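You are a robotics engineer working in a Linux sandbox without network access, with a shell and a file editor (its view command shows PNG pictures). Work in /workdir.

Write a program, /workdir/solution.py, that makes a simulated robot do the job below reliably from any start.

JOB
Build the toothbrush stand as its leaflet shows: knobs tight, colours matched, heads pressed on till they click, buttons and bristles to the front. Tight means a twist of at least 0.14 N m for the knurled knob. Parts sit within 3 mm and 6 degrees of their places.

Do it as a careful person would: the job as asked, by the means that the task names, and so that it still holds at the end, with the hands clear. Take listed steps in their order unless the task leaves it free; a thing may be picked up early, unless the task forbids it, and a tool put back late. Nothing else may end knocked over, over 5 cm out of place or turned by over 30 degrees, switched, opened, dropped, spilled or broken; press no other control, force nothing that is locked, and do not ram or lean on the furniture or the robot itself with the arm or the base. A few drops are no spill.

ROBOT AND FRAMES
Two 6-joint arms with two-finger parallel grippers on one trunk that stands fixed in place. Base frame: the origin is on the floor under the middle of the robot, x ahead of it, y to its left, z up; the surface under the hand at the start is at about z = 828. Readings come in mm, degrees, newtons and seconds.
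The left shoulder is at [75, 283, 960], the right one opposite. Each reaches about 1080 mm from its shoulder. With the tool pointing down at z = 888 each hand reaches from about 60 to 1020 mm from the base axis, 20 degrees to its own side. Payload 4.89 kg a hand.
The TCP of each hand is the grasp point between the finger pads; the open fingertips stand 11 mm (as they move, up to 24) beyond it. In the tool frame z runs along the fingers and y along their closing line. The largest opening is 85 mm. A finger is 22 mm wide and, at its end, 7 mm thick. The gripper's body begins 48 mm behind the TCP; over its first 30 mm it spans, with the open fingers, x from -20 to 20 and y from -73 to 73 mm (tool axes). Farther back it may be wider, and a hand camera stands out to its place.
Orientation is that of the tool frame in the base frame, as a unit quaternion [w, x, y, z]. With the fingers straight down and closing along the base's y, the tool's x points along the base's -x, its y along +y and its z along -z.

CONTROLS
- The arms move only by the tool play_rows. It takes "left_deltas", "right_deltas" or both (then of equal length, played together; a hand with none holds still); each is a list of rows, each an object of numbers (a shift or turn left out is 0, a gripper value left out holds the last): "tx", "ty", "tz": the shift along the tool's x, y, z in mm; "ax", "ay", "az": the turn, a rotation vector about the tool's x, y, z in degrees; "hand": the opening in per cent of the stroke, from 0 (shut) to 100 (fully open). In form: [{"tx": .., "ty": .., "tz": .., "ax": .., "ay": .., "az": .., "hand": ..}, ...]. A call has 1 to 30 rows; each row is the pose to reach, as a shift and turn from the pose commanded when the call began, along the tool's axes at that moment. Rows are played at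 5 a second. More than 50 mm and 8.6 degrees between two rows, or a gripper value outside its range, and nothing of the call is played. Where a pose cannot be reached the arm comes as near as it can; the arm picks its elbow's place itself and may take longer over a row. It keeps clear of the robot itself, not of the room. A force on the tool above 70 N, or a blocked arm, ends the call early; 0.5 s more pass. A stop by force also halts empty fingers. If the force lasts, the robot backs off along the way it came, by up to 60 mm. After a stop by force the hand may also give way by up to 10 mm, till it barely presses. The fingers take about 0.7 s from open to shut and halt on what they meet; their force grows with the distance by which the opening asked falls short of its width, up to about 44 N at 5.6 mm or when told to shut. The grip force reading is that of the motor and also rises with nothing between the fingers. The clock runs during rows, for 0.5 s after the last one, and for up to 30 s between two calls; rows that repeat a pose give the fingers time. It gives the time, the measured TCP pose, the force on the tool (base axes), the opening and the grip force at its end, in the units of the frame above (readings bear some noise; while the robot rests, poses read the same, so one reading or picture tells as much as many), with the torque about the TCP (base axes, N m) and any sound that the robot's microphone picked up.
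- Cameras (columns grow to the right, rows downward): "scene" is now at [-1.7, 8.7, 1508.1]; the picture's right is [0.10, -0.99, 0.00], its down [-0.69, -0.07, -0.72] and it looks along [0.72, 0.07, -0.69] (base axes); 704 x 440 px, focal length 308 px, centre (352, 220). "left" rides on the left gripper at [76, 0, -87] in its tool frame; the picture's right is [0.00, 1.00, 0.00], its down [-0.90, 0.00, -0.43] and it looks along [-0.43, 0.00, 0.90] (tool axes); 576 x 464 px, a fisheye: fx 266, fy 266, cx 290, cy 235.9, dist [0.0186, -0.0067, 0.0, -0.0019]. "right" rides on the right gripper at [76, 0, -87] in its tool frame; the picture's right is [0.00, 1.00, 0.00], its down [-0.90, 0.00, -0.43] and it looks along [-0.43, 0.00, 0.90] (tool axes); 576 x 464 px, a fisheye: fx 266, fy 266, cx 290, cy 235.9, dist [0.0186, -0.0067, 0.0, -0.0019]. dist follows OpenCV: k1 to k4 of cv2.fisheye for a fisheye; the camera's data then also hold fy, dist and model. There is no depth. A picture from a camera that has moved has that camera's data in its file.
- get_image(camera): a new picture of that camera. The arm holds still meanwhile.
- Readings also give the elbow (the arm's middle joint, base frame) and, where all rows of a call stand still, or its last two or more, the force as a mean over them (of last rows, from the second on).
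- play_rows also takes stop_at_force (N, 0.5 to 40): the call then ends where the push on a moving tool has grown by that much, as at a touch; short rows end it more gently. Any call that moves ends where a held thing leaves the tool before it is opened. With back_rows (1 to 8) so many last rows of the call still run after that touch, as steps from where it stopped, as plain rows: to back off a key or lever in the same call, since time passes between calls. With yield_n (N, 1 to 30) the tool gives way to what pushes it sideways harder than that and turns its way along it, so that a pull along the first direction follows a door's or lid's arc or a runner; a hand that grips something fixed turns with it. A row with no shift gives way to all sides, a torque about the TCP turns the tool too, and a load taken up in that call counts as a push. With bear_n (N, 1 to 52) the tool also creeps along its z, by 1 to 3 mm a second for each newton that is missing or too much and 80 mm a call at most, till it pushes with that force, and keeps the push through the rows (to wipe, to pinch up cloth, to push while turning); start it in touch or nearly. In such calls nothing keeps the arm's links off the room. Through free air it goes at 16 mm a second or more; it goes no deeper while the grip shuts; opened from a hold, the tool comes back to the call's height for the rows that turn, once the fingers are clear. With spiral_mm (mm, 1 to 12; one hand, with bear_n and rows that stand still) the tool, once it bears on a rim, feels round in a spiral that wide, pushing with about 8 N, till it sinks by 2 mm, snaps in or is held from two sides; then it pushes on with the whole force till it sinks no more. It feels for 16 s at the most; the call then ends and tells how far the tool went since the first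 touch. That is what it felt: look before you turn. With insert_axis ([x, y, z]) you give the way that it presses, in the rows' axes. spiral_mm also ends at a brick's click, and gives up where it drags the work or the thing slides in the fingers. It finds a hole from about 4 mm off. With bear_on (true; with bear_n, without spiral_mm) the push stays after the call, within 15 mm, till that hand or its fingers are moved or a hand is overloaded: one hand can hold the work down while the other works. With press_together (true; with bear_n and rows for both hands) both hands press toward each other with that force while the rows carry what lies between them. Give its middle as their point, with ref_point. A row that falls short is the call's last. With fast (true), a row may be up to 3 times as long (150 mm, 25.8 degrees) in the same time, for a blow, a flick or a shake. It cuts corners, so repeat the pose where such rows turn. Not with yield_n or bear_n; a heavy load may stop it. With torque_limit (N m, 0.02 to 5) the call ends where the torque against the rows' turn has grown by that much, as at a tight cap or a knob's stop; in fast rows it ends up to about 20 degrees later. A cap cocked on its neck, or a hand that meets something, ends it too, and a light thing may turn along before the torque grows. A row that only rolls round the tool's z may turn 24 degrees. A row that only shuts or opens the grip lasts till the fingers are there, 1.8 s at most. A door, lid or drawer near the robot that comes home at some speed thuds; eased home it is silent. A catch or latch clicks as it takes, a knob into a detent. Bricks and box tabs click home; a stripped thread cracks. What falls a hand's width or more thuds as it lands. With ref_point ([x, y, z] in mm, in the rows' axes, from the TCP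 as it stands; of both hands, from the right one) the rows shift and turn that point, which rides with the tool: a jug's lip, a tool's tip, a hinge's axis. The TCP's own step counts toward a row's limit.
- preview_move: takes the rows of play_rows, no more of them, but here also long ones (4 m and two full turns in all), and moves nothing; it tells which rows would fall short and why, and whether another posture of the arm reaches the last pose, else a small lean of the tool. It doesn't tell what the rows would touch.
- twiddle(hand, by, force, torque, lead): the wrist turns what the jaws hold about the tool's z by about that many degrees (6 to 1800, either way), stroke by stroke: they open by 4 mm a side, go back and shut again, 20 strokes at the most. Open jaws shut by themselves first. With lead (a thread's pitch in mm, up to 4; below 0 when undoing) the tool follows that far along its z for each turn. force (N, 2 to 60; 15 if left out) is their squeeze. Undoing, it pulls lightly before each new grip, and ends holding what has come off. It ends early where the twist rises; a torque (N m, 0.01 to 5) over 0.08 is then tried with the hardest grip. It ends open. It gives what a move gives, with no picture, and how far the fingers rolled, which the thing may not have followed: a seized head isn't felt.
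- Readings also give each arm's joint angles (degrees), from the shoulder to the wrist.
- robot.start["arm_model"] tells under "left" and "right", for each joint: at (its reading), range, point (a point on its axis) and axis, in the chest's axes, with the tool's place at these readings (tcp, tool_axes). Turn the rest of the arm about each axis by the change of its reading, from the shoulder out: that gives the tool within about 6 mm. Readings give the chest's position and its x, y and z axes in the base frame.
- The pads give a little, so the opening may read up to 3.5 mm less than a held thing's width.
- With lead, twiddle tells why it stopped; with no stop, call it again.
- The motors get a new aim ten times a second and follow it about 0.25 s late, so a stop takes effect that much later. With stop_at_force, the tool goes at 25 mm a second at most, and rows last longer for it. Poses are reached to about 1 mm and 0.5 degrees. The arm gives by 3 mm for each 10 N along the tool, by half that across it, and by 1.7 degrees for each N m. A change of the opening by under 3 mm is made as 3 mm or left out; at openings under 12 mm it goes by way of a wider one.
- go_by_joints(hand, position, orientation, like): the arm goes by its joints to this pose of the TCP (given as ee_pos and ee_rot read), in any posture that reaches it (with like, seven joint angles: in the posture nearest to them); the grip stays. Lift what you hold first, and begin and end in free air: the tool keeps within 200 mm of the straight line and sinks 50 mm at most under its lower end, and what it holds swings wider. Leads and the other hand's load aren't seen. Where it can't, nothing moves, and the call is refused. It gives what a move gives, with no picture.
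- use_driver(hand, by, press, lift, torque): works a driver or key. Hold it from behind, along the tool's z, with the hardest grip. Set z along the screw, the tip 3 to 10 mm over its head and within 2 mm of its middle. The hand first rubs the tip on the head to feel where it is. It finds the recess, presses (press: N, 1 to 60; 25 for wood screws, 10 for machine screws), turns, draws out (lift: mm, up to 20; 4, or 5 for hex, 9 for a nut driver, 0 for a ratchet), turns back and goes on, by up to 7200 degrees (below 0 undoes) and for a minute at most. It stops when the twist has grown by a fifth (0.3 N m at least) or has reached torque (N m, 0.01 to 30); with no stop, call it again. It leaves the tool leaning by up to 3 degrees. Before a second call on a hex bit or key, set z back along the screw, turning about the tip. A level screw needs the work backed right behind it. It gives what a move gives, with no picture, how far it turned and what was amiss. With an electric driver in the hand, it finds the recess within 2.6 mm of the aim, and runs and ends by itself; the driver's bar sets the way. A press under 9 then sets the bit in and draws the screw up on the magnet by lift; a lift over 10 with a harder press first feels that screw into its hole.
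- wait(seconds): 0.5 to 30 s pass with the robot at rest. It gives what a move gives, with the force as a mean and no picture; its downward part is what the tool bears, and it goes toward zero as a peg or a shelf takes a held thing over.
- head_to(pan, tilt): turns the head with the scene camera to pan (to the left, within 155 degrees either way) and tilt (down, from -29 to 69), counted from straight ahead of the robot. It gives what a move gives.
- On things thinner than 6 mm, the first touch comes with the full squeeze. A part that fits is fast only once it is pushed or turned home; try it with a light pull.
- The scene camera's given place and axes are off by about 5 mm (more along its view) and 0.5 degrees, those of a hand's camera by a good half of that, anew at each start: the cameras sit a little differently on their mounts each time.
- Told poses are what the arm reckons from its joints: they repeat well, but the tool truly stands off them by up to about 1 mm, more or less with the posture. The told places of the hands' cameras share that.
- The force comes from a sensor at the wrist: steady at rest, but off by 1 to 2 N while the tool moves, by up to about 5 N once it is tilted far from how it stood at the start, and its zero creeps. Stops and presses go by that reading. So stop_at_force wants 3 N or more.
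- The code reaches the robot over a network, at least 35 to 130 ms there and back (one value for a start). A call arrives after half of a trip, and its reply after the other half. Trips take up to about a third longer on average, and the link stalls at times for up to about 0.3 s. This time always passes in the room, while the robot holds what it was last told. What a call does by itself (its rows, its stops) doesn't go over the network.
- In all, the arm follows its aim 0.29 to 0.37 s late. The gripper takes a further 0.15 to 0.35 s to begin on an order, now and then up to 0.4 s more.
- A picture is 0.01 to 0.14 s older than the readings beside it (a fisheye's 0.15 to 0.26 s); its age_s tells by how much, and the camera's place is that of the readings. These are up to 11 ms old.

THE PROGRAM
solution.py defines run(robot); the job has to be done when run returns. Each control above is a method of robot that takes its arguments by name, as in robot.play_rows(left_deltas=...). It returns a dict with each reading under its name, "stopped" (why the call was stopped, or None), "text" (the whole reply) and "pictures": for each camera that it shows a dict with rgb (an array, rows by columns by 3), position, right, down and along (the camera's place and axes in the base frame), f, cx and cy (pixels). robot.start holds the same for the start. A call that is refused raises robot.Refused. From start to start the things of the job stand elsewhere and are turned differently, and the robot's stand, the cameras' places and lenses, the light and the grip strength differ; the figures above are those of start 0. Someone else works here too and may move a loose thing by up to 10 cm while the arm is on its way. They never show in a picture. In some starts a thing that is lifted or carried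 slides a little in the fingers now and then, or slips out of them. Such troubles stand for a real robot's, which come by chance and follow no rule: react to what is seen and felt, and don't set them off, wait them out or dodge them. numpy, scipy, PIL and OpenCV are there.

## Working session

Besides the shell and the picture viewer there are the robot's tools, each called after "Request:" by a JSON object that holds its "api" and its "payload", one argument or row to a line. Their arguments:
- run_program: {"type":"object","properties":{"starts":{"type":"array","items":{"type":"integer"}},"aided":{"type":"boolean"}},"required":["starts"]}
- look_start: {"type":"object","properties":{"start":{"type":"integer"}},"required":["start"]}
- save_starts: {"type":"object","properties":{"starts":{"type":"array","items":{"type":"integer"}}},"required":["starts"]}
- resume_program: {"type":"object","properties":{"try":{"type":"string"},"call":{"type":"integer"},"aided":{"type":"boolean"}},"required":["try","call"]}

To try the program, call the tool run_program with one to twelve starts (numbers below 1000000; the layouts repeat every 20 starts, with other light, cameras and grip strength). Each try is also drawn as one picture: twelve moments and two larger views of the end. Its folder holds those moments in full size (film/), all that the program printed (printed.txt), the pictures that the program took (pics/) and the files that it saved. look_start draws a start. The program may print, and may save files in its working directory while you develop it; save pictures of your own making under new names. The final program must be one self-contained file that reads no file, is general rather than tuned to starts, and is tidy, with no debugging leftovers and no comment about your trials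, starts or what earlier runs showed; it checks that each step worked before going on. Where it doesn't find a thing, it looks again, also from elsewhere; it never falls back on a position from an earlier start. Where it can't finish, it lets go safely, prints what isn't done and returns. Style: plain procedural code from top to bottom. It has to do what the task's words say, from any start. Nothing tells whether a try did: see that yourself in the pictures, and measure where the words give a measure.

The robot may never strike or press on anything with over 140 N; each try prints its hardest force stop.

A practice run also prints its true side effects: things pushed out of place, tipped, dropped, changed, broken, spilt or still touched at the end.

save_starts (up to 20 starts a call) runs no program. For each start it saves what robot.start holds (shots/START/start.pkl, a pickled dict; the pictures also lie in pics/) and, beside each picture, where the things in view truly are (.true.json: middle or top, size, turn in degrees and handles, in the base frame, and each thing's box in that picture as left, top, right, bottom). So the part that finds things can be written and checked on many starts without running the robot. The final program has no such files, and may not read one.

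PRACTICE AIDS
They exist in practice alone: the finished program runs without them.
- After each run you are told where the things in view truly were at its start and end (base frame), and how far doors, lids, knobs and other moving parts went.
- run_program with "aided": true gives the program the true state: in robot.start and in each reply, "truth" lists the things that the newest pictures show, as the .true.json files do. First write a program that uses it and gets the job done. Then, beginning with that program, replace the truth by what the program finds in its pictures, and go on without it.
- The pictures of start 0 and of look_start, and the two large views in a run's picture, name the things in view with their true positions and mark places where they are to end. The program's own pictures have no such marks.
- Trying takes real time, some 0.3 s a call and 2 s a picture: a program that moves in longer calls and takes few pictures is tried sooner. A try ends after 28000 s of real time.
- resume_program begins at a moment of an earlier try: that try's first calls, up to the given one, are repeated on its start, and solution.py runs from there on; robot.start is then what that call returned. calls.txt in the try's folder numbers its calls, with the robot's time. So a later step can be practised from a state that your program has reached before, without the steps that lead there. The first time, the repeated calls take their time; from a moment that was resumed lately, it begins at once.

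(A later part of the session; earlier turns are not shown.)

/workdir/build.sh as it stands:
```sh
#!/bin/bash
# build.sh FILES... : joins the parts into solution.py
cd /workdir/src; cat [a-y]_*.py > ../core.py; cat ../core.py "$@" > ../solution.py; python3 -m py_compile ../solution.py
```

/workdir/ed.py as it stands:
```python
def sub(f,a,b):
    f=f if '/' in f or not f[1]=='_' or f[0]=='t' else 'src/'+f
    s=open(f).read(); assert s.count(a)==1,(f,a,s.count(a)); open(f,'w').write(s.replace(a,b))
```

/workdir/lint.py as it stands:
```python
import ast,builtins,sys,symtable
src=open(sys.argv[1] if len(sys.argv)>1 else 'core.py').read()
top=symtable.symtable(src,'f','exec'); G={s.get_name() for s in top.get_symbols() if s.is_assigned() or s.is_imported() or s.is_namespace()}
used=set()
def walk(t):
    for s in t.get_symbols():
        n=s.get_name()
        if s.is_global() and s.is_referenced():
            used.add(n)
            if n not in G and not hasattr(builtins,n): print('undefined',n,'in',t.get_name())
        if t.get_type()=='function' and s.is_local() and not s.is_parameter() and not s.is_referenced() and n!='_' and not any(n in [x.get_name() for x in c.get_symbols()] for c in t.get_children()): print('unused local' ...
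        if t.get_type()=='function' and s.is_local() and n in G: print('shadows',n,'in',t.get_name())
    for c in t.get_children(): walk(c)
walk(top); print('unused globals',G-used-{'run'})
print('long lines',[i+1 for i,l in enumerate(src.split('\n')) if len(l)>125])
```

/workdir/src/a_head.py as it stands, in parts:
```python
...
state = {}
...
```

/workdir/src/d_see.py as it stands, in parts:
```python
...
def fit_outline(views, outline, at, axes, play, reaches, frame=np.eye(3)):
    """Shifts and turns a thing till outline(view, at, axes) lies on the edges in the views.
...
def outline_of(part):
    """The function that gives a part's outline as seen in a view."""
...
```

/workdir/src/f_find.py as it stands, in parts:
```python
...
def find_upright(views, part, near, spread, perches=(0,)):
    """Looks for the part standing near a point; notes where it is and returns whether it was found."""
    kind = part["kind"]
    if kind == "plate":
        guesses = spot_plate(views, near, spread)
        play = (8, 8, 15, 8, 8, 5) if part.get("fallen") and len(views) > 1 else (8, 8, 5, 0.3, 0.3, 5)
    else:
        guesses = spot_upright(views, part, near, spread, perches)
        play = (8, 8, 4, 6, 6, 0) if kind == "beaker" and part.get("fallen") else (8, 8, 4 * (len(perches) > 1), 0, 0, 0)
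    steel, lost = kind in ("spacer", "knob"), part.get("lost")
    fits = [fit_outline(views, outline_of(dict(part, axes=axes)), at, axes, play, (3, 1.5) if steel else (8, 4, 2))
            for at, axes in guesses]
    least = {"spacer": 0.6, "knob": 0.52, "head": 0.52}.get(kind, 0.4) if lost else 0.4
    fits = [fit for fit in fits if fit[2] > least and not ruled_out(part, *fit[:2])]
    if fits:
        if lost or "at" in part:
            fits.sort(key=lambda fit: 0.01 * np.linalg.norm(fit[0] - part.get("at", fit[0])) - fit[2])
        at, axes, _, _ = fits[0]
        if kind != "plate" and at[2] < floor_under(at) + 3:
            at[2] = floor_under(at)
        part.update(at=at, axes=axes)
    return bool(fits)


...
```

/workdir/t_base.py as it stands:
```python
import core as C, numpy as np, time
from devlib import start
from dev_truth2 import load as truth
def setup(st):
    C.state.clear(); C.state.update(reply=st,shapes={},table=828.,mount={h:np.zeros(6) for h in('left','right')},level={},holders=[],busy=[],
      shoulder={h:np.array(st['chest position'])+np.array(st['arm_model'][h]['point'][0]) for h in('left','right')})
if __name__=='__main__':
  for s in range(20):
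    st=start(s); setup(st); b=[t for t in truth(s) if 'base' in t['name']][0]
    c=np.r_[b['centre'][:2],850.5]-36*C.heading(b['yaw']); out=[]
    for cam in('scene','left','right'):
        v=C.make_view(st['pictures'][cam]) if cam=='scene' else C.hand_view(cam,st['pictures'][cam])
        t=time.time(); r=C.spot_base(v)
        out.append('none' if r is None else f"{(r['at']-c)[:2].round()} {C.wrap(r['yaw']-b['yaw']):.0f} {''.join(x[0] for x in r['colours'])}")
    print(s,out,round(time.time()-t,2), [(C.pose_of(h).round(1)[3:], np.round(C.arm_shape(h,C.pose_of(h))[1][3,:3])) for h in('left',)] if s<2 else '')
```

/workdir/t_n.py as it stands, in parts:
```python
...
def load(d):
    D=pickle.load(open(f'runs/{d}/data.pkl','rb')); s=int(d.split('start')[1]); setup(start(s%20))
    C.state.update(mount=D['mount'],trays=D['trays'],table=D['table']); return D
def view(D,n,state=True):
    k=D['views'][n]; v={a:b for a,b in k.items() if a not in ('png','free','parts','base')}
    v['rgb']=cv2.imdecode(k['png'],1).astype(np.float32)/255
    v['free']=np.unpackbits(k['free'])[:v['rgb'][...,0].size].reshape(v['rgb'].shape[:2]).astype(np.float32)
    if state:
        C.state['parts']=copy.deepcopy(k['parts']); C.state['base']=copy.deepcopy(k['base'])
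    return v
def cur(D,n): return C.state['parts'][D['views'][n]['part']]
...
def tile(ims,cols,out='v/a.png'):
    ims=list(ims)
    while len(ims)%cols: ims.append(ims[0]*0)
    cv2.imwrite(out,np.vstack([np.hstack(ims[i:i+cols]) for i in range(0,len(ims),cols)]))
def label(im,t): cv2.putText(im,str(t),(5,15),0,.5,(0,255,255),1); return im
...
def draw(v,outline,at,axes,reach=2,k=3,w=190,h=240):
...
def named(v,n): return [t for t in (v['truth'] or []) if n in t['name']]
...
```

View /workdir/v/a.png

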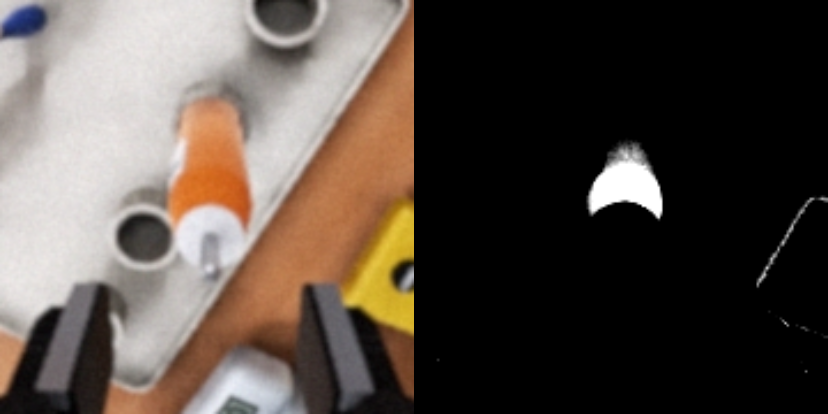

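```bash
cd /workdir && cat > t_y.py <<'E'
from ed import sub
sub('f_find.py','''    least = {"spacer": 0.6, "knob": 0.52, "head": 0.52}.get(kind, 0.4) if lost else 0.4
''','''    least = ({"spacer": 0.6, "knob": 0.52, "head": 0.52} if lost else {"handle": 0.3}).get(kind, 0.4)
''')
E
python3 t_y.py && ./build.sh dev.txt && python3 lint.py | tail -8; cat t_mock.py | head -70
```

```text
shadows radius in lying_targets
unused local cost in lying_targets
unused local move in rock
unused local blocks in room_to_turn
unused local point in room_to_turn
unused local balls in room_to_turn
unused globals set()
long lines []
"""Kinematic mock: exercises the control flow of solution.py (perception stubbed) to catch Python errors."""
import sys,os,numpy as np,copy,importlib.util
from scipy.spatial.transform import Rotation as R
from devlib import start
import t_plan, core
s=int(sys.argv[1]); P=float(sys.argv[2]); rng=np.random.default_rng(s)
t_plan.world(s); W=copy.deepcopy({k:core.state[k] for k in('base','parts','trays','holders','edge')}); st=start(s)
spec=importlib.util.spec_from_file_location('sol','solution.py'); S=importlib.util.module_from_spec(spec)
os.makedirs('/tmp/mock',exist_ok=True); spec.loader.exec_module(S); S.OUT=open('/tmp/mock/out.txt','w'); os.chdir('/tmp/mock')
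class Robot:
    class Refused(Exception): pass
    def __init__(s):
        s.start=st; s.r=dict(st); s.yaw={'left':0.,'right':0.}
    def out(s,stopped=None,text=''): s.r.update(stopped=stopped,text=text,time=s.r['time']+1); return dict(s.r)
    def play_rows(s,**k):
        h='left' if 'left_deltas' in k else 'right'; rows=k[h+'_deltas']; assert 1<=len(rows)<=30
        p,A=S.measured(h); prev=np.zeros(6); stopped=None
        for row in rows:
            v=np.array([row.get(c,0) for c in('tx','ty','tz','ax','ay','az')]); d=v-prev
            assert np.linalg.norm(d[:3])<=50.01,d
            dr=np.degrees((R.from_rotvec(prev[3:],degrees=True).inv()*R.from_rotvec(v[3:],degrees=True)).magnitude())
            assert dr<=8.61 or (dr<=24.01 and not np.any(v[:5])),(dr,v); prev=v
            B=A@R.from_rotvec(v[3:],degrees=True).as_matrix(); s.yaw[h]+=S.wrap(np.degrees(np.arctan2(-B[0,1],B[1,1]))-s.yaw[h])
            if 'hand' in row:
                assert 0<=row['hand']<=100; o=row['hand']*.85; part=S.state['parts'][S.state.get('DEVPART') or 0]
                s.r[h+'_opening']=S.GRASP[part['kind']][2]-.4 if o<20.5 and (o==0 or part['kind']=='knob') else o
        x,y,z,w=R.from_matrix(B).as_quat(); s.r[h+'_ee_pos']=p+A@v[:3]; s.r[h+'_ee_rot']=[w,x,y,z]
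        s.r[h+'_joint angles']=[0]*6+[s.yaw[h]*(1 if h=='left' else -1)]
        if len(S.carried(h)) and len(rows)>6 and 'stop_at_force' not in k and rng.random()<P: s.r[h+'_opening']=0; stopped='held thing left'
        return s.out(stopped,'heard: snap' if rng.random()<.3 else '')
    def twiddle(s,**k): return s.out(None,'rose to the torque asked for')
    def wait(s,**k): return s.out()
    def get_image(s,camera): return dict(s.r,pictures=st['pictures'])
def survey():
    S.state.update(edge=W['edge'],base=W['base'],trays=W['trays'],holders=W['holders']); S.use('left'); pool=list(W['parts'])
    for p in S.state['parts']:
        q=[q for q in pool if q['kind']==p['kind'] and q.get('colour')==p.get('colour')][0]; pool=[x for x in pool if x is not q]; p.update(q); p['axes']=R.from_rotvec(np.random.normal(0,.002,3)).as_matrix()@p['axes']; p['at']=p['at']+np.random.normal(0,.3,3)
S.survey=survey
real=S.fit_outline
def fo(views,outline,at,axes,*a):
    real(views[:1],outline,at,axes,*a); ok=rng.random()>P; S.LAST[0]=at
    return at,axes,.8*ok,80*ok
S.fit_outline=fo
ru,rl=S.find_upright,S.find_lying
def fu(views,part,near,spread,*a):
    ru(views[:1],dict(part),near,min(spread,25),*a)
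    if part.get('lost'):
        if 'at' not in part:
            if part.get('fallen') and part['kind']!='plate' and not part.get('was') : return False
            part.update(at=np.r_[part['last seen'][:2] if part['kind']!='plate' else (640,0),828.],axes=S.yaw_axes(-70)); part['was']=False
        return S.upright(part)
    return rng.random()>P
def fl(views,part,near,spread):
    rl(views[:1],dict(part,axes=np.eye(3)),near,25)
    if 'at' not in part: part.update(at=np.array([640,30,828+S.SIZE[part['kind']][0]]),axes=S.lying_axes(rng.uniform(0,360)),was=True)
    return True
S.find_upright,S.find_lying=fu,fl
rly=S.label_yaw
def ly(v,p):
    rly(v,p); return None if rng.random()<P else S.state['base']['yaw']+(rng.random()<.3)*rng.uniform(-40,40)
S.label_yaw=ly
S.run(Robot())
```

```bash
cd /workdir && (for s in 3 6; do python3 t_mock.py $s 0.08 2>&1 | tail -3; grep -c BUG /tmp/mock/out.txt; done); rm -f out.txt; python3 - <<'E'
import re
s=open('/workdir/solution.py').read(); print(len(s.splitlines()))
E
```

```text
Mishap: the beaker is not where it was
Mishap: the left hand was stopped: held thing left
The stand is built.
0
Mishap: the green head is not seen to be home
Mishap: the right hand was stopped: held thing left
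The stand is built.
0
2136
```

Request:
{"api": "run_program", "payload": {
  "starts": [148,200,201,210,154,151,209,213],
  "aided": true
}}

```text
start 148: the program ran to its end; ended at 781 s after 325 calls; force stops 0; side effects: none; picture: runs/032_start148/film.png
truly, at the start (base frame, mm): toothbrush stand base middle [658.0, -12.0, 876.0], turned -87.0 degrees; spacer tube middle [593.0, 428.0, 859.0], turned 13.0 degrees; spacer tube middle [586.0, 298.0, 859.0], turned 62.0 degrees; bamboo rack plate middle [730.0, 320.0, 850.0], turned -85.0 degrees; rinsing beaker middle [633.0, 233.0, 874.0], turned -14.0 degrees; blue brush handle middle [702.0, -382.0, 907.0], turned -96.0 degrees; pink brush handle middle [716.0, -259.0, 907.0], turned -96.0 degrees; green brush handle middle [696.0, -444.0, 907.0], turned -96.0 degrees; orange brush handle middle [709.0, -321.0, 907.0], turned -96.0 degrees; knurled knob middle [608.0, 340.0, 841.0], turned -85.0 degrees; knurled knob middle [663.0, 345.0, 841.0], turned -85.0 degrees; blue brush head middle [612.0, -310.0, 866.0], turned -96.0 degrees; pink brush head middle [599.0, -433.0, 866.0], turned -96.0 degrees; green brush head middle [619.0, -248.0, 866.0], turned -96.0 degrees; orange brush head middle [606.0, -372.0, 866.0], turned -96.0 degrees; stand parts tray middle [666.0, 315.0, 837.0], turned -85.0 degrees
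truly, at the end (base frame, mm): toothbrush stand base middle [659.0, -11.0, 876.0], turned -87.0 degrees; spacer tube middle [652.0, 131.0, 877.0], turned 58.0 degrees; spacer tube middle [662.0, -81.0, 877.0], turned 64.0 degrees; bamboo rack plate middle [657.0, 25.0, 909.0], turned -87.0 degrees; rinsing beaker middle [664.0, -134.0, 892.0], turned 31.0 degrees; blue brush handle middle [655.0, 92.0, 925.0], turned -88.0 degrees; pink brush handle middle [656.0, 47.0, 925.0], turned -88.0 degrees; green brush handle middle [658.0, 3.0, 925.0], turned -87.0 degrees; orange brush handle middle [660.0, -43.0, 925.0], turned -88.0 degrees; knurled knob middle [662.0, -81.0, 922.0], turned -102.0 degrees; knurled knob middle [652.0, 130.0, 922.0], turned -34.0 degrees; blue brush head middle [653.0, 92.0, 1014.0], turned -87.0 degrees; pink brush head middle [655.0, 47.0, 1014.0], turned -87.0 degrees; green brush head middle [656.0, 3.0, 1014.0], turned -87.0 degrees; orange brush head middle [658.0, -43.0, 1014.0], turned -88.0 degrees; toothbrush tray middle [656.0, -346.0, 841.0], turned -96.0 degrees
The stand is built.

start 200: the program ran to its end; ended at 795 s after 341 calls; force stops 0; side effects: none; picture: runs/032_start200/film.png
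truly, at the start (base frame, mm): toothbrush stand base middle [659.0, 78.0, 876.0], turned -86.0 degrees; spacer tube middle [650.0, 508.0, 859.0], turned -160.0 degrees; spacer tube middle [627.0, 396.0, 859.0], turned 177.0 degrees; bamboo rack plate middle [743.0, 390.0, 850.0], turned -94.0 degrees; rinsing beaker middle [632.0, 307.0, 874.0], turned 148.0 degrees; blue brush handle middle [699.0, -291.0, 907.0], turned -88.0 degrees; pink brush handle middle [694.0, -168.0, 907.0], turned -88.0 degrees; green brush handle middle [702.0, -353.0, 907.0], turned -88.0 degrees; orange brush handle middle [696.0, -229.0, 907.0], turned -88.0 degrees; knurled knob middle [625.0, 428.0, 841.0], turned -94.0 degrees; knurled knob middle [680.0, 424.0, 841.0], turned -94.0 degrees; blue brush head middle [599.0, -234.0, 866.0], turned -88.0 degrees; pink brush head middle [605.0, -357.0, 866.0], turned -88.0 degrees; green brush head middle [597.0, -172.0, 866.0], turned -88.0 degrees; orange brush head middle [602.0, -296.0, 866.0], turned -88.0 degrees; toothbrush tray middle [648.0, -263.0, 841.0], turned -88.0 degrees
truly, at the end (base frame, mm): toothbrush stand base middle [659.0, 78.0, 876.0], turned -86.0 degrees; spacer tube middle [649.0, 220.0, 877.0], turned -176.0 degrees; spacer tube middle [664.0, 8.0, 877.0], turned 178.0 degrees; bamboo rack plate middle [656.0, 114.0, 909.0], turned -86.0 degrees; rinsing beaker middle [667.0, -44.0, 892.0], turned -167.0 degrees; blue brush handle middle [652.0, 182.0, 925.0], turned -85.0 degrees; pink brush handle middle [654.0, 137.0, 925.0], turned -86.0 degrees; green brush handle middle [658.0, 92.0, 925.0], turned -86.0 degrees; orange brush handle middle [661.0, 47.0, 925.0], turned -86.0 degrees; knurled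 knob middle [664.0, 8.0, 922.0], turned -96.0 degrees; knurled knob middle [649.0, 220.0, 922.0], turned -94.0 degrees; blue brush head middle [650.0, 181.0, 1014.0], turned -86.0 degrees; pink brush head middle [652.0, 137.0, 1014.0], turned -86.0 degrees; green brush head middle [656.0, 92.0, 1014.0], turned -86.0 degrees; orange brush head middle [660.0, 47.0, 1014.0], turned -86.0 degrees; stand parts tray middle [678.0, 394.0, 837.0], turned -94.0 degrees
The stand is built.

start 201: the program ran to its end; ended at 777 s after 347 calls; force stops 0; side effects: none; picture: runs/032_start201/film.png
truly, at the start (base frame, mm): toothbrush stand base middle [698.0, 24.0, 876.0], turned -98.0 degrees; spacer tube middle [699.0, 337.0, 859.0], turned -20.0 degrees; spacer tube middle [712.0, 417.0, 859.0], turned -11.0 degrees; bamboo rack plate middle [789.0, 356.0, 850.0], turned -86.0 degrees; rinsing beaker middle [684.0, 266.0, 874.0], turned 55.0 degrees; blue brush handle middle [755.0, -346.0, 907.0], turned -91.0 degrees; pink brush handle middle [756.0, -222.0, 907.0], turned -91.0 degrees; green brush handle middle [754.0, -408.0, 907.0], turned -91.0 degrees; orange brush handle middle [756.0, -284.0, 907.0], turned -91.0 degrees; knurled knob middle [674.0, 394.0, 841.0], turned 22.0 degrees; knurled knob middle [722.0, 382.0, 841.0], turned -86.0 degrees; blue brush head middle [659.0, -282.0, 866.0], turned -91.0 degrees; pink brush head middle [657.0, -406.0, 866.0], turned -91.0 degrees; green brush head middle [659.0, -220.0, 866.0], turned -91.0 degrees; orange brush head middle [658.0, -344.0, 866.0], turned -91.0 degrees; stand parts tray middle [724.0, 352.0, 837.0], turned -86.0 degrees
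truly, at the end (base frame, mm): toothbrush stand base middle [699.0, 24.0, 876.0], turned -98.0 degrees; spacer tube middle [689.0, -46.0, 877.0], turned -36.0 degrees; spacer tube middle [719.0, 164.0, 877.0], turned -6.0 degrees; bamboo rack plate middle [704.0, 59.0, 909.0], turned -98.0 degrees; rinsing beaker middle [682.0, -98.0, 892.0], turned 85.0 degrees; blue brush handle middle [713.0, 127.0, 925.0], turned -97.0 degrees; pink brush handle middle [707.0, 82.0, 925.0], turned -98.0 degrees; green brush handle middle [701.0, 37.0, 925.0], turned -98.0 degrees; orange brush handle middle [694.0, -8.0, 925.0], turned -98.0 degrees; knurled knob middle [689.0, -45.0, 922.0], turned 21.0 degrees; knurled knob middle [719.0, 164.0, 922.0], turned -87.0 degrees; blue brush head middle [711.0, 127.0, 1014.0], turned -98.0 degrees; pink brush head middle [705.0, 82.0, 1014.0], turned -98.0 degrees; green brush head middle [699.0, 37.0, 1014.0], turned -98.0 degrees; orange brush head middle [692.0, -7.0, 1014.0], turned -98.0 degrees
Mishap: the left hand was stopped: stopped in row 6 (left hand): the held thing left the tool; the commanded pose is now the measured one
The stand is built.

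start 210: the program ran to its end; ended at 756 s after 324 calls; force stops 0; side effects: none; picture: runs/032_start210/film.png
truly, at the start (base frame, mm): toothbrush stand base middle [697.0, 88.0, 876.0], turned -90.0 degrees; spacer tube middle [623.0, 465.0, 859.0], turned -120.0 degrees; spacer tube middle [716.0, 520.0, 859.0], turned 86.0 degrees; bamboo rack plate middle [775.0, 403.0, 850.0], turned -90.0 degrees; rinsing beaker middle [679.0, 312.0, 874.0], turned 40.0 degrees; blue brush handle middle [763.0, -291.0, 907.0], turned -95.0 degrees; pink brush handle middle [773.0, -167.0, 907.0], turned -95.0 degrees; green brush handle middle [757.0, -352.0, 907.0], turned -95.0 degrees; orange brush handle middle [768.0, -229.0, 907.0], turned -95.0 degrees; knurled knob middle [655.0, 433.0, 841.0], turned -90.0 degrees; knurled knob middle [710.0, 433.0, 841.0], turned -90.0 degrees; blue brush head middle [671.0, -221.0, 866.0], turned -95.0 degrees; pink brush head middle [661.0, -344.0, 866.0], turned -95.0 degrees; green brush head middle [676.0, -159.0, 866.0], turned -95.0 degrees; orange brush head middle [666.0, -283.0, 866.0], turned -95.0 degrees; stand parts tray middle [710.0, 403.0, 837.0], turned -90.0 degrees
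truly, at the end (base frame, mm): toothbrush stand base middle [697.0, 89.0, 876.0], turned -91.0 degrees; spacer tube middle [698.0, 230.0, 877.0], turned -122.0 degrees; spacer tube middle [696.0, 18.0, 877.0], turned 29.0 degrees; bamboo rack plate middle [697.0, 126.0, 909.0], turned -91.0 degrees; rinsing beaker middle [695.0, -33.0, 892.0], turned 71.0 degrees; blue brush handle middle [698.0, 193.0, 925.0], turned -91.0 degrees; pink brush handle middle [698.0, 148.0, 925.0], turned -91.0 degrees; green brush handle middle [698.0, 103.0, 925.0], turned -91.0 degrees; orange brush handle middle [697.0, 57.0, 925.0], turned -90.0 degrees; knurled knob middle [696.0, 19.0, 922.0], turned -96.0 degrees; knurled knob middle [698.0, 231.0, 922.0], turned -90.0 degrees; blue brush head middle [697.0, 193.0, 1014.0], turned -91.0 degrees; pink brush head middle [696.0, 148.0, 1014.0], turned -91.0 degrees; green brush head middle [696.0, 103.0, 1014.0], turned -91.0 degrees; orange brush head middle [695.0, 57.0, 1014.0], turned -91.0 degrees
The stand is built.

start 154: the program ran to its end; ended at 412 s after 223 calls; force stops 0; side effects: none; picture: runs/032_start154/film.png
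truly, at the start (base frame, mm): toothbrush stand base middle [667.0, 31.0, 876.0], turned -101.0 degrees; spacer tube middle [588.0, 278.0, 859.0], turned -157.0 degrees; spacer tube middle [621.0, 439.0, 859.0], turned -12.0 degrees; bamboo rack plate middle [743.0, 356.0, 850.0], turned -92.0 degrees; rinsing beaker middle [646.0, 294.0, 874.0], turned -92.0 degrees; blue brush handle middle [714.0, -321.0, 907.0], turned -90.0 degrees; pink brush handle middle [714.0, -197.0, 907.0], turned -90.0 degrees; green brush handle middle [714.0, -383.0, 907.0], turned -90.0 degrees; orange brush handle middle [714.0, -259.0, 907.0], turned -90.0 degrees; knurled knob middle [606.0, 390.0, 841.0], turned -96.0 degrees; knurled knob middle [679.0, 388.0, 841.0], turned -92.0 degrees; blue brush head middle [617.0, -259.0, 866.0], turned -90.0 degrees; pink brush head middle [617.0, -383.0, 866.0], turned -90.0 degrees; green brush head middle [617.0, -197.0, 866.0], turned -90.0 degrees; orange brush head middle [617.0, -321.0, 866.0], turned -90.0 degrees; toothbrush tray middle [664.0, -290.0, 841.0], turned -90.0 degrees
truly, at the end (base frame, mm): toothbrush stand base middle [667.0, 31.0, 876.0], turned -101.0 degrees; spacer tube middle [654.0, -38.0, 877.0], turned -160.0 degrees; spacer tube middle [693.0, 171.0, 877.0], turned -11.0 degrees; bamboo rack plate middle [615.0, 74.0, 845.0], turned -101.0 degrees; rinsing beaker middle [646.0, 294.0, 874.0], turned -92.0 degrees; blue brush handle middle [714.0, -321.0, 907.0], turned -90.0 degrees; pink brush handle middle [714.0, -197.0, 907.0], turned -90.0 degrees; green brush handle middle [714.0, -383.0, 907.0], turned -90.0 degrees; orange brush handle middle [714.0, -259.0, 907.0], turned -90.0 degrees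; knurled knob middle [606.0, 390.0, 841.0], turned -96.0 degrees; knurled knob middle [679.0, 388.0, 841.0], turned -92.0 degrees; blue brush head middle [617.0, -259.0, 866.0], turned -90.0 degrees; pink brush head middle [617.0, -383.0, 866.0], turned -90.0 degrees; green brush head middle [617.0, -197.0, 866.0], turned -90.0 degrees; orange brush head middle [617.0, -321.0, 866.0], turned -90.0 degrees; stand parts tray middle [678.0, 358.0, 837.0], turned -92.0 degrees
truly, parts that move: ultraviolet box lid turns from 0 (shut) to 100 (open) degrees: -0 at the start, -0 to -0 on the way, -0 at the end; ultraviolet box start button slides from 0 (shut) to 3 (open) mm: -0 at the start, -0 to -0 on the way, -0 at the end
Mishap: the left hand was stopped: stopped in row 6 (left hand): the held thing left the tool; the commanded pose is now the measured one
Mishap: there is no way to take the plate
Mishap: there is no way to take the plate
Not done: plate, knob, knob, blue handle, pink handle, green handle, orange handle, blue head, pink head, green head, orange head, beaker

start 151: the program ran to its end; ended at 802 s after 362 calls; force stops 0; side effects: none; picture: runs/032_start151/film.png
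truly, at the start (base frame, mm): toothbrush stand base middle [775.0, -31.0, 876.0], turned -92.0 degrees; spacer tube middle [680.0, 395.0, 859.0], turned -86.0 degrees; spacer tube middle [730.0, 406.0, 859.0], turned 13.0 degrees; bamboo rack plate middle [826.0, 289.0, 850.0], turned -94.0 degrees; rinsing beaker middle [726.0, 232.0, 874.0], turned -94.0 degrees; blue brush handle middle [811.0, -399.0, 907.0], turned -90.0 degrees; pink brush handle middle [812.0, -275.0, 907.0], turned -90.0 degrees; green brush handle middle [811.0, -461.0, 907.0], turned -90.0 degrees; orange brush handle middle [811.0, -337.0, 907.0], turned -90.0 degrees; knurled knob middle [709.0, 328.0, 841.0], turned -94.0 degrees; knurled knob middle [764.0, 324.0, 841.0], turned -94.0 degrees; blue brush head middle [714.0, -336.0, 866.0], turned -90.0 degrees; pink brush head middle [714.0, -460.0, 866.0], turned -90.0 degrees; green brush head middle [715.0, -274.0, 866.0], turned -90.0 degrees; orange brush head middle [714.0, -398.0, 866.0], turned -90.0 degrees; stand parts tray middle [761.0, 294.0, 837.0], turned -94.0 degrees
truly, at the end (base frame, mm): toothbrush stand base middle [776.0, -31.0, 876.0], turned -91.0 degrees; spacer tube middle [773.0, -101.0, 877.0], turned -89.0 degrees; spacer tube middle [779.0, 111.0, 877.0], turned 14.0 degrees; bamboo rack plate middle [777.0, 4.0, 909.0], turned -91.0 degrees; rinsing beaker middle [773.0, -153.0, 892.0], turned -65.0 degrees; blue brush handle middle [779.0, 72.0, 925.0], turned -92.0 degrees; pink brush handle middle [778.0, 27.0, 925.0], turned -91.0 degrees; green brush handle middle [776.0, -18.0, 925.0], turned -92.0 degrees; orange brush handle middle [775.0, -63.0, 925.0], turned -95.0 degrees; knurled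 knob middle [774.0, -101.0, 922.0], turned -96.0 degrees; knurled knob middle [779.0, 111.0, 922.0], turned -94.0 degrees; blue brush head middle [777.0, 72.0, 1014.0], turned -91.0 degrees; pink brush head middle [776.0, 27.0, 1014.0], turned -91.0 degrees; green brush head middle [774.0, -18.0, 1014.0], turned -92.0 degrees; orange brush head middle [774.0, -63.0, 1014.0], turned -92.0 degrees
Mishap: the knob is not where it was
The stand is built.

start 209: the program ran to its end; ended at 780 s after 349 calls; force stops 0; side effects: none; picture: runs/032_start209/film.png
truly, at the start (base frame, mm): toothbrush stand base middle [678.0, 32.0, 876.0], turned -91.0 degrees; spacer tube middle [674.0, 419.0, 859.0], turned 31.0 degrees; spacer tube middle [626.0, 422.0, 859.0], turned -143.0 degrees; bamboo rack plate middle [779.0, 350.0, 850.0], turned -90.0 degrees; rinsing beaker middle [666.0, 314.0, 874.0], turned -9.0 degrees; blue brush handle middle [743.0, -330.0, 907.0], turned -89.0 degrees; pink brush handle middle [740.0, -206.0, 907.0], turned -89.0 degrees; green brush handle middle [744.0, -392.0, 907.0], turned -89.0 degrees; orange brush handle middle [741.0, -268.0, 907.0], turned -89.0 degrees; knurled knob middle [659.0, 380.0, 841.0], turned -90.0 degrees; knurled knob middle [714.0, 380.0, 841.0], turned -90.0 degrees; blue brush head middle [644.0, -270.0, 866.0], turned -89.0 degrees; pink brush head middle [648.0, -394.0, 866.0], turned -89.0 degrees; green brush head middle [643.0, -208.0, 866.0], turned -89.0 degrees; orange brush head middle [646.0, -332.0, 866.0], turned -89.0 degrees; stand parts tray middle [714.0, 350.0, 837.0], turned -90.0 degrees
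truly, at the end (base frame, mm): toothbrush stand base middle [677.0, 31.0, 876.0], turned -91.0 degrees; spacer tube middle [679.0, 174.0, 877.0], turned 32.0 degrees; spacer tube middle [676.0, -39.0, 877.0], turned -134.0 degrees; bamboo rack plate middle [677.0, 67.0, 909.0], turned -91.0 degrees; rinsing beaker middle [674.0, -91.0, 892.0], turned 21.0 degrees; blue brush handle middle [679.0, 134.0, 925.0], turned -91.0 degrees; pink brush handle middle [678.0, 90.0, 925.0], turned -91.0 degrees; green brush handle middle [677.0, 44.0, 925.0], turned -91.0 degrees; orange brush handle middle [676.0, 0.0, 925.0], turned -91.0 degrees; knurled knob middle [676.0, -39.0, 922.0], turned -137.0 degrees; knurled knob middle [679.0, 173.0, 922.0], turned -89.0 degrees; blue brush head middle [677.0, 134.0, 1014.0], turned -91.0 degrees; pink brush head middle [676.0, 90.0, 1014.0], turned -91.0 degrees; green brush head middle [675.0, 44.0, 1015.0], turned -91.0 degrees; orange brush head middle [675.0, 0.0, 1014.0], turned -91.0 degrees
Mishap: the left hand was stopped: stopped in row 6 (left hand): the held thing left the tool; the commanded pose is now the measured one
The stand is built.

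start 213: the program ran to its end; ended at 1183 s after 613 calls; force stops 0; side effects: none; picture: runs/032_start213/film.png
truly, at the start (base frame, mm): toothbrush stand base middle [738.0, 121.0, 876.0], turned -86.0 degrees; spacer tube middle [647.0, 439.0, 859.0], turned 85.0 degrees; spacer tube middle [632.0, 546.0, 860.0], turned 157.0 degrees; bamboo rack plate middle [795.0, 460.0, 850.0], turned -90.0 degrees; rinsing beaker middle [690.0, 365.0, 874.0], turned -132.0 degrees; blue brush handle middle [748.0, -241.0, 907.0], turned -94.0 degrees; pink brush handle middle [756.0, -117.0, 907.0], turned -94.0 degrees; green brush handle middle [745.0, -303.0, 907.0], turned -94.0 degrees; orange brush handle middle [752.0, -179.0, 907.0], turned -94.0 degrees; knurled knob middle [675.0, 490.0, 841.0], turned -90.0 degrees; knurled knob middle [730.0, 490.0, 841.0], turned -90.0 degrees; blue brush head middle [656.0, -173.0, 866.0], turned -94.0 degrees; pink brush head middle [648.0, -297.0, 866.0], turned -94.0 degrees; green brush head middle [659.0, -111.0, 866.0], turned -94.0 degrees; orange brush head middle [652.0, -235.0, 866.0], turned -94.0 degrees; stand parts tray middle [730.0, 460.0, 837.0], turned -90.0 degrees
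truly, at the end (base frame, mm): toothbrush stand base middle [738.0, 121.0, 876.0], turned -86.0 degrees; spacer tube middle [729.0, 263.0, 877.0], turned 78.0 degrees; spacer tube middle [744.0, 51.0, 877.0], turned 161.0 degrees; bamboo rack plate middle [736.0, 157.0, 909.0], turned -86.0 degrees; rinsing beaker middle [690.0, 368.0, 874.0], turned -130.0 degrees; blue brush handle middle [748.0, -241.0, 907.0], turned -94.0 degrees; pink brush handle middle [756.0, -117.0, 907.0], turned -94.0 degrees; green brush handle middle [745.0, -303.0, 907.0], turned -94.0 degrees; orange brush handle middle [752.0, -179.0, 907.0], turned -94.0 degrees; knurled knob middle [672.0, 492.0, 841.0], turned -89.0 degrees; knurled knob middle [684.0, 415.0, 841.0], turned -92.0 degrees; blue brush head middle [656.0, -173.0, 866.0], turned -94.0 degrees; pink brush head middle [648.0, -297.0, 866.0], turned -94.0 degrees; green brush head middle [659.0, -111.0, 866.0], turned -94.0 degrees; orange brush head middle [652.0, -235.0, 866.0], turned -94.0 degrees
truly, parts that move: ultraviolet box lid turns from 0 (shut) to 100 (open) degrees: -0 at the start, -0 to -0 on the way, -0 at the end; ultraviolet box start button slides from 0 (shut) to 3 (open) mm: -0 at the start, -0 to -0 on the way, -0 at the end
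Mishap: the knob is not where it was
Mishap: there is no way to take the knob
Mishap: there is no way to take the knob
Mishap: there is no way to take the knob
Mishap: there is no way to take the knob
Mishap: there is no way to take the knob
Not done: knob, knob, blue handle, pink handle, green handle, orange handle, blue head, pink head, green head, orange head, beaker
```

```bash
cd /workdir && for s in 201 154 209; do echo == $s; grep -B7 -A6 "held thing left" runs/032_start$s/out.txt | grep -v "PRINT\|  ! " | cut -c1-170 | head -13; done; grep -h "held thing left" runs/0[12]*/out.txt runs/030*/out.txt | grep "> " | sed 's/.*stopped in row/row/' | cut -c1-22 | sort | uniq -c | sort -k3n
```

```text
== 201
 132.3  down 4 N left 3.8 [688.2, -45.9, 897.4, 29.9, -0.1] F=[-0.1, -0.5, 1.3] op=16.0
 135.8  inspect spacer True True [-0.2, -0.3, 0.0] err [-0.5, -0.5, 1.2] yaw -62.0 lean 0.0/0 z -0.6 0.48(23) v29
 135.8 INSTALL plate 0.0 cpu 8
 135.8  plan ('left', [789.0, 356.0, 869.0, 94.0, 0.0], 82, [704.0, 60.0, 906.0], 0)
 140.0  find plate True [789.3, 356.1, 846.5] err [0.3, 0.1, 0.5] yaw -0.4 lean 0.0/0 0.97(182) v30
 140.0  find beaker True [684.3, 265.0, 832.2] err [0.3, -1.0, 0.7] yaw -145.0 lean 0.0/0 0.76(56) v30
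 145.7  took True [789.4, 355.9, 869.1, 93.9, 0.1] F=[0.0, 0.0, 0.7] op=48.0
 147.3     > play_rows ['stopped in row 6 (left hand): the held thing left the tool; the commanded pose is now the measured one']
 147.3 RECOVER [789.5, 355.6, 903.8, 93.9, 0.1] F=[0.5, -0.2, -0.1] op=37.5
 164.0  find plate True [789.6, 356.4, 846.6] err [0.7, 0.4, 0.6] yaw -0.0 lean 1.3/0 0.95(538) v33
 184.5  find plate True [789.4, 356.4, 846.8] err [0.4, 0.4, 0.8] yaw 0.0 lean 0.3/0 0.83(777) v38
 184.5  examined True err [0.4, 0.4, 0.8] yaw 0.0 lean 0.3/0 [0.01, -0.0, 1.0]
 184.5  plan ('left', [786.0, 401.0, 869.0, 94.0, -0.0], 82, [704.0, 60.0, 906.0], 0)
== 154
 138.7 INSTALL plate 0.0 cpu 8
 138.7  plan ('left', [744.0, 355.0, 869.0, 88.0, -0.0], 80, [673.0, 65.0, 905.0], 0)
 143.0  find plate True [743.4, 355.1, 846.3] err [0.4, -0.9, 0.3] yaw 0.3 lean 0.2/0 0.78(146) v31
 143.0  find beaker True [645.6, 292.9, 831.4] err [-0.4, -1.1, -0.1] yaw 2.0 lean 0.0/0 0.82(75) v31
 148.5  took True [743.9, 354.8, 869.3, 88.4, -0.1] F=[-0.2, 0.5, 0.7] op=47.9
 158.6  stand True [673.5, 65.6, 849.9] -100.54 0.98(161)
 158.6  grip [-0.5, -0.2, 23.3] err [0.6, -0.1, -0.2] yaw 0.4 lean 0.1/0 0.54(89) v32
 160.3     > play_rows ['stopped in row 6 (left hand): the held thing left the tool; the commanded pose is now the measured one']
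 160.3 RECOVER [672.8, 65.2, 960.4, 79.4, 0.0] F=[0.3, 0.5, 0.6] op=21.3
 169.3  stand True [673.4, 65.3, 849.9] -100.39 1.00(192) 1.00(192)
 175.8  inspect plate False False [-0.3, 0.2, 32.1] err [58.1, -8.4, 96.0] yaw 0.4 lean 0.2/144 z -2.9 0.05(28) v35
 186.2  find plate True [616.3, 72.6, 841.6] err [-0.7, -1.1, 0.0] yaw 0.6 lean 30.4/144 0.61(342) v38
 206.4  find plate True [618.0, 72.3, 842.1] err [0.6, -1.2, 0.4] yaw 0.5 lean 36.3/144 0.73(686) v43
== 209
 133.3  down 4 N left 2.6 [677.6, -38.6, 895.6, 0.0, 0.0] F=[-0.2, -0.2, 1.0] op=14.7
 136.9  inspect spacer True True [-0.1, -0.5, 0.0] err [-0.4, -1.0, 1.1] yaw 42.9 lean 0.0/0 z -0.0 0.62(30) v29
 136.9 INSTALL plate 0.0 cpu 8
 136.9  plan ('left', [779.0, 349.0, 869.0, 90.0, -0.0], 89, [679.0, 67.0, 906.0], 0)
 141.5  find plate True [779.2, 349.1, 846.8] err [0.2, -0.9, 0.8] yaw -0.4 lean 0.1/0 0.94(177) v30
 141.5  find beaker True [664.5, 314.2, 832.1] err [-1.5, 0.2, 0.6] yaw -81.0 lean 0.0/0 0.85(77) v30
 146.9  took True [779.2, 348.6, 869.4, 89.7, -0.2] F=[-0.3, 0.2, 1.2] op=48.1
 148.5     > play_rows ['stopped in row 6 (left hand): the held thing left the tool; the commanded pose is now the measured one']
 148.5 RECOVER [779.2, 348.6, 904.4, 89.7, -0.2] F=[0.3, 0.4, -0.1] op=37.3
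 165.2  find plate True [780.2, 349.0, 847.5] err [-0.7, -1.0, 1.5] yaw -0.6 lean 1.5/0 0.90(508) v33
 186.0  find plate True [780.3, 348.7, 846.7] err [-0.7, -1.3, 0.7] yaw -0.6 lean 0.4/0 0.82(769) v38
 186.0  examined True err [-0.7, -1.3, 0.7] yaw -0.6 lean 0.4/0 [0.01, 0.0, 1.0]
 186.0  plan ('left', [781.0, 394.0, 869.0, 89.0, 0.0], 89, [679.0, 67.0, 906.0], 0)
      1 row 2 (left hand): the
      2 row 3 (left hand): the
      1 row 5 (left hand): the
      1 row 6 (right hand): th
      3 row 6 (left hand): the
      1 row 7 (left hand): the
      1 row 8 (left hand): the
      1 row 10 (left hand): th
      2 row 11 (left hand): th
      1 row 14 (left hand): th
      1 row 20 (left hand): th
```

```bash
cd /workdir && grep -n -A45 "INSTALL knob" runs/032_start213/out.txt | cut -c1-200 | head -60
```

```text
57: 337.8 INSTALL knob -106.0 cpu 13
58- 337.8  plan ('left', [730.0, 490.0, 859.0, 0.0, 0.0], 0, [728.0, 262.0, 919.0], 0)
59- 342.0  find knob False [730.5, 489.6, 832.5] err [58.5, -2.4, 0.5] yaw -1.0 lean 0.0/0  v42
60- 342.0   ! take the knob is not where it was 
61- 342.0 PRINT Mishap: the knob is not where it was
62- 342.0 RECOVER [729.8, 489.8, 893.8, 0.2, -0.0] F=[-0.5, 0.0, 0.7] op=39.9
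63- 356.2  find knob True [683.3, 413.5, 832.5] err [-0.7, -1.5, 0.5] yaw 2.0 lean 0.0/0 0.71(77) 0.70(76) 0.66(71) 0.38(29) 0.46(33) 0.31(34) v45
64- 376.6  find knob False [683.3, 413.5, 832.5] err [-0.7, -1.5, 0.5] yaw 2.0 lean 0.0/0 0.46(82) 0.23(41) 0.17(30) 0.27(49) 0.25(45) v50
65- 376.6  lying knob False [683.3, 413.5, 832.5]  err [-0.7, -1.5, 0.5] yaw 2.0 lean 0.0/0  v50
66- 376.6  examined False err [-0.7, -1.5, 0.5] yaw 2.0 lean 0.0/0 [-0.0, 0.0, 1.0]
67- 376.6  lying knob False [683.3, 413.5, 832.5]  err [-0.7, -1.5, 0.5] yaw 2.0 lean 0.0/0  v50
68- 391.0  find knob True [683.5, 414.1, 832.5] err [-0.5, -0.9, 0.5] yaw 2.0 lean 0.0/0 0.81(88) 0.81(87) 0.81(88) 0.63(68) 0.46(50) v53
69- 413.0  find knob False [683.5, 414.1, 832.5] err [-0.5, -0.9, 0.5] yaw 2.0 lean 0.0/0 0.52(93) 0.25(45) 0.33(60) 0.16(29) 0.21(37) v58
70- 413.0  lying knob False [683.5, 414.1, 832.5]  err [-0.5, -0.9, 0.5] yaw 2.0 lean 0.0/0  v58
71- 413.0  examined False err [-0.5, -0.9, 0.5] yaw 2.0 lean 0.0/0 [0.0, 0.0, 1.0]
72- 413.0  lying knob False [683.5, 414.1, 832.5]  err [-0.5, -0.9, 0.5] yaw 2.0 lean 0.0/0  v58
73- 426.3  find knob False 0.0  0.70(76) 0.67(72) 0.65(70) 0.37(40) 0.31(34) 0.29(31) v61
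74- 426.3  lying knob False 0.0    v61
75- 437.8  find knob False 0.0  0.61(66) 0.54(58) 0.61(66) 0.33(24) 0.32(25) 0.45(49) v64
76- 437.8  lying knob False 0.0    v64
77- 449.3  find knob False 0.0  0.74(53) 0.76(82) 0.42(45) 0.24(26) 0.37(40) 0.22(24) v67
78- 449.3  lying knob False 0.0    v67
79- 460.9  find knob False 0.0  0.65(70) 0.63(68) 0.53(57) 0.44(48) 0.26(28) 0.33(36) v70
80- 460.9  lying knob False 0.0    v70
81- 472.8  find knob False 0.0  0.57(62) 0.56(61) 0.24(26) 0.23(25) 0.30(32) 0.26(28) v73
82- 472.8  lying knob False 0.0    v73
83- 484.3  find knob True [688.3, 155.1, 831.8] err [4.3, -259.9, -0.2] yaw 2.0 lean 0.0/0 0.53(57) 0.22(24) 0.24(26) 0.55(59) 0.43(24) 0.20(22) v76
84- 504.9  find knob False [688.3, 155.1, 831.8] err [4.3, -259.9, -0.2] yaw 2.0 lean 0.0/0 0.22(24) 0.25(27) 0.21(23) 0.28(30) 0.16(17) 0.51(55) v81
85- 504.9  lying knob False [688.3, 155.1, 831.8]  err [4.3, -259.9, -0.2] yaw 2.0 lean 0.0/0  v81
86- 504.9  examined False err [4.3, -259.9, -0.2] yaw 2.0 lean 0.0/0 [0.0, 0.0, 1.0]
87- 504.9  lying knob True [708.4, 12.9, 862.0] [0.5, 0.87, 0.0] err [28.9, -394.3, 21.0] yaw -118.0 lean 90.0/0  v81
88- 528.3  find knob False [708.4, 12.9, 862.0] err [28.9, -394.3, 21.0] yaw -118.0 lean 90.0/0 0.26(38) 0.38(54) 0.17(24) v86
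89- 528.3  lying knob True [715.1, 8.8, 862.0] [0.64, 0.77, 0.0] err [36.9, -399.3, 21.0] yaw -128.0 lean 90.0/0  v86
90- 528.3  examined True err [36.9, -399.3, 21.0] yaw -128.0 lean 90.0/0 [-0.64, -0.77, -0.0]
91- 528.3  plan None
92- 528.3  plan None
93- 528.3  plan None
94- 528.3  plan None
95- 528.3 PRINT Mishap: there is no way to take the knob
96- 528.3 RECOVER [748.3, 56.7, 971.3, -134.8, -24.8] F=[-0.2, -0.9, -0.3] op=85.0
97- 546.9  find knob False 0.0  0.87(94) 0.64(69) 0.47(51) 0.58(63) 0.15(16) 0.45(49) v89
98- 546.9  lying knob False 0.0    v89
99- 558.5  find knob False 0.0  0.69(74) 0.57(62) 0.31(34) 0.22(17) 0.24(26) 0.28(30) v92
100- 558.5  lying knob False 0.0    v92
101- 570.1  find knob True [690.1, 112.5, 828.5] err [6.1, -302.5, -3.5] yaw -128.0 lean 0.0/0 0.22(24) 0.59(64) 0.27(29) 0.30(23) 0.20(22) 0.16(17) v95
102- 590.8  find knob False [690.1, 112.5, 828.5] err [6.1, -302.5, -3.5] yaw -128.0 lean 0.0/0 0.28(30) 0.32(35) 0.18(19) 0.21(23) 0.19(21) 0.30(32) v100
```

```bash
cd /workdir && cat > t_y.py <<'E'
from t_n import *
D=load('032_start213'); C.state['edge']=560; C.state['holders']=[]; ims=[]
for ns in ((43,44,45),(46,47,48,49,50)):
  for n in ns:
    v=view(D,n); p=cur(D,n); t=min(named(v,'knob'),key=lambda t:np.linalg.norm(np.array(t['centre'])-(684,415,841))) if named(v,'knob') else None
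    at=np.array([683.9,414.9,832.5]); p=dict(p,lost=True,at=at,axes=np.eye(3))
    r=C.fit_outline([v],C.outline_of(p),at,np.eye(3),(1,1,0,0,0,0),(3,1.5))
    im=draw(v,C.outline_of(p),r[0],np.eye(3),1.5,k=5,w=200,h=200); ims.append(label(im,f'{n} {r[2]:.2f} {r[3]} {np.round(r[0]-at,1)}'))
tile(ims,4)
E
python3 t_y.py; sed -n '20,56p' runs/032_start213/out.txt | cut -c1-150 | grep -v "poise\|stand"
```

```text
  80.4  plan ('left', [648.0, 439.0, 879.0, -15.0, 0.0], -15, [728.0, 262.0, 851.0], 0)
  83.6  find spacer True [647.1, 438.8, 832.5] err [0.1, -0.2, 1.0] yaw -175.0 lean 0.0/0 0.90(43) v24
  83.6  find beaker False [690.6, 364.6, 832.5] err [0.6, -0.4, 1.0] yaw 42.0 lean 0.0/0  v24
  88.5  took True [646.9, 439.3, 879.4, -15.1, 0.2] F=[-0.3, 0.3, 1.0] op=15.5
  96.9  grip [-0.7, -0.2, 45.7] err [0.2, -0.2, 1.7] yaw -174.0 lean 0.3/0 0.95(38) 0.93(38) 0.34(13) 0.25(10) 0.14(6) 0.95(38) v25
 102.4  down 4 N left 3.4 [728.8, 262.5, 897.1, -15.2, 0.5] F=[-0.2, 0.2, 0.9] op=15.1
 106.1  inspect spacer True True [0.1, 0.6, 0.0] err [-0.3, -0.4, 1.5] yaw -163.8 lean 0.0/0 z -0.0 0.67(32) v26
 106.1 INSTALL spacer 106.0 cpu 6
 106.1  plan ('left', [632.0, 546.0, 879.0, 0.0, 0.0], 0, [635.0, 5.0, 828.0], 0)
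 109.5  find spacer True [632.5, 545.8, 832.5] err [0.5, -0.2, -0.0] yaw 113.0 lean 0.0/0 1.00(48) 0.35(17) 0.38(18) v27
 109.5  find beaker True [692.3, 363.3, 832.5] err [2.3, -1.7, 1.0] yaw 42.0 lean 0.0/0 0.85(78) v27
 114.3  took True [632.7, 545.3, 880.3, -0.1, 0.1] F=[-0.3, 0.6, 0.8] op=16.0
 247.2  down 4 N left 8.5 [634.9, 6.7, 870.8, -0.3, 0.1] F=[-0.5, -0.4, 1.9] op=16.0
 259.9  find spacer True [629.3, 5.6, 828.5] err [0.3, -1.4, 1.0] yaw 109.8 lean 0.0/0 0.78(113) 0.78(113) 0.33(48) 0.31(34) 0.35(34) 0.30(29) v30
 280.4  find spacer True [629.4, 6.0, 828.5] err [0.4, -1.0, 1.0] yaw 109.8 lean 0.0/0 0.83(200) v35
 280.4  examined True err [0.4, -1.0, 1.0] yaw 109.8 lean 0.0/0 [-0.0, 0.0, 1.0]
 280.4  plan ('left', [629.0, 6.0, 875.0, -0.0, 0.0], 0, [744.0, 51.0, 851.0], 0)
 290.4  took True [629.5, 5.8, 875.1, -0.3, 0.1] F=[-0.2, 0.2, 1.0] op=16.0
 297.3  grip [0.0, -0.2, 45.7] err [-0.0, 0.2, 1.5] yaw 109.3 lean 0.4/0 0.82(33) 0.67(28) 0.28(11) 0.22(10) 0.20(9) 0.92(36) v36
 302.7  down 4 N left 3.2 [744.0, 51.1, 896.8, 0.2, 0.3] F=[-0.6, 0.3, 1.7] op=16.0
 306.3  inspect spacer True True [-0.3, -0.1, 0.0] err [-0.6, -0.0, 1.5] yaw 113.3 lean 0.0/0 z 0.2 0.73(35) v37
 306.3 INSTALL plate 0.0 cpu 11
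 306.3  plan ('left', [796.0, 460.0, 869.0, -90.0, -0.0], -86, [736.0, 157.0, 906.0], 0)
 310.9  find plate True [793.0, 464.5, 847.2] err [-0.0, -0.5, 1.2] yaw 0.5 lean 0.2/0 0.87(164) v38
 310.9  find beaker False [692.3, 363.3, 832.5] err [2.3, -4.7, 1.0] yaw 40.0 lean 0.0/0  v38
 316.3  took True [792.9, 464.5, 869.6, -89.9, -0.1] F=[-0.5, -0.2, 0.6] op=48.1
 325.4  grip [0.6, 0.0, 23.0] err [-0.0, -1.0, 0.9] yaw 0.2 lean 0.2/0 0.59(90) v39
 333.0  down 3 N left -0.3 [736.8, 155.1, 942.2, -85.9, -0.1] F=[-0.6, -0.2, -0.1] op=48.1
 333.0  grip [0.7, 0.1, 23.0] err [-0.1, -1.3, 0.2] yaw 0.1 lean 0.4/0 0.90(136) v40
 334.9  down 4 N left 2.7 [736.7, 155.3, 928.7, -86.0, -0.2] F=[-0.9, -0.1, 1.2] op=48.1
 337.8  inspect plate True True [0.3, -0.7, 0.0] err [0.5, -1.0, 1.0] yaw 0.1 lean 0.3/0 z -0.4 0.84(158) v41
```

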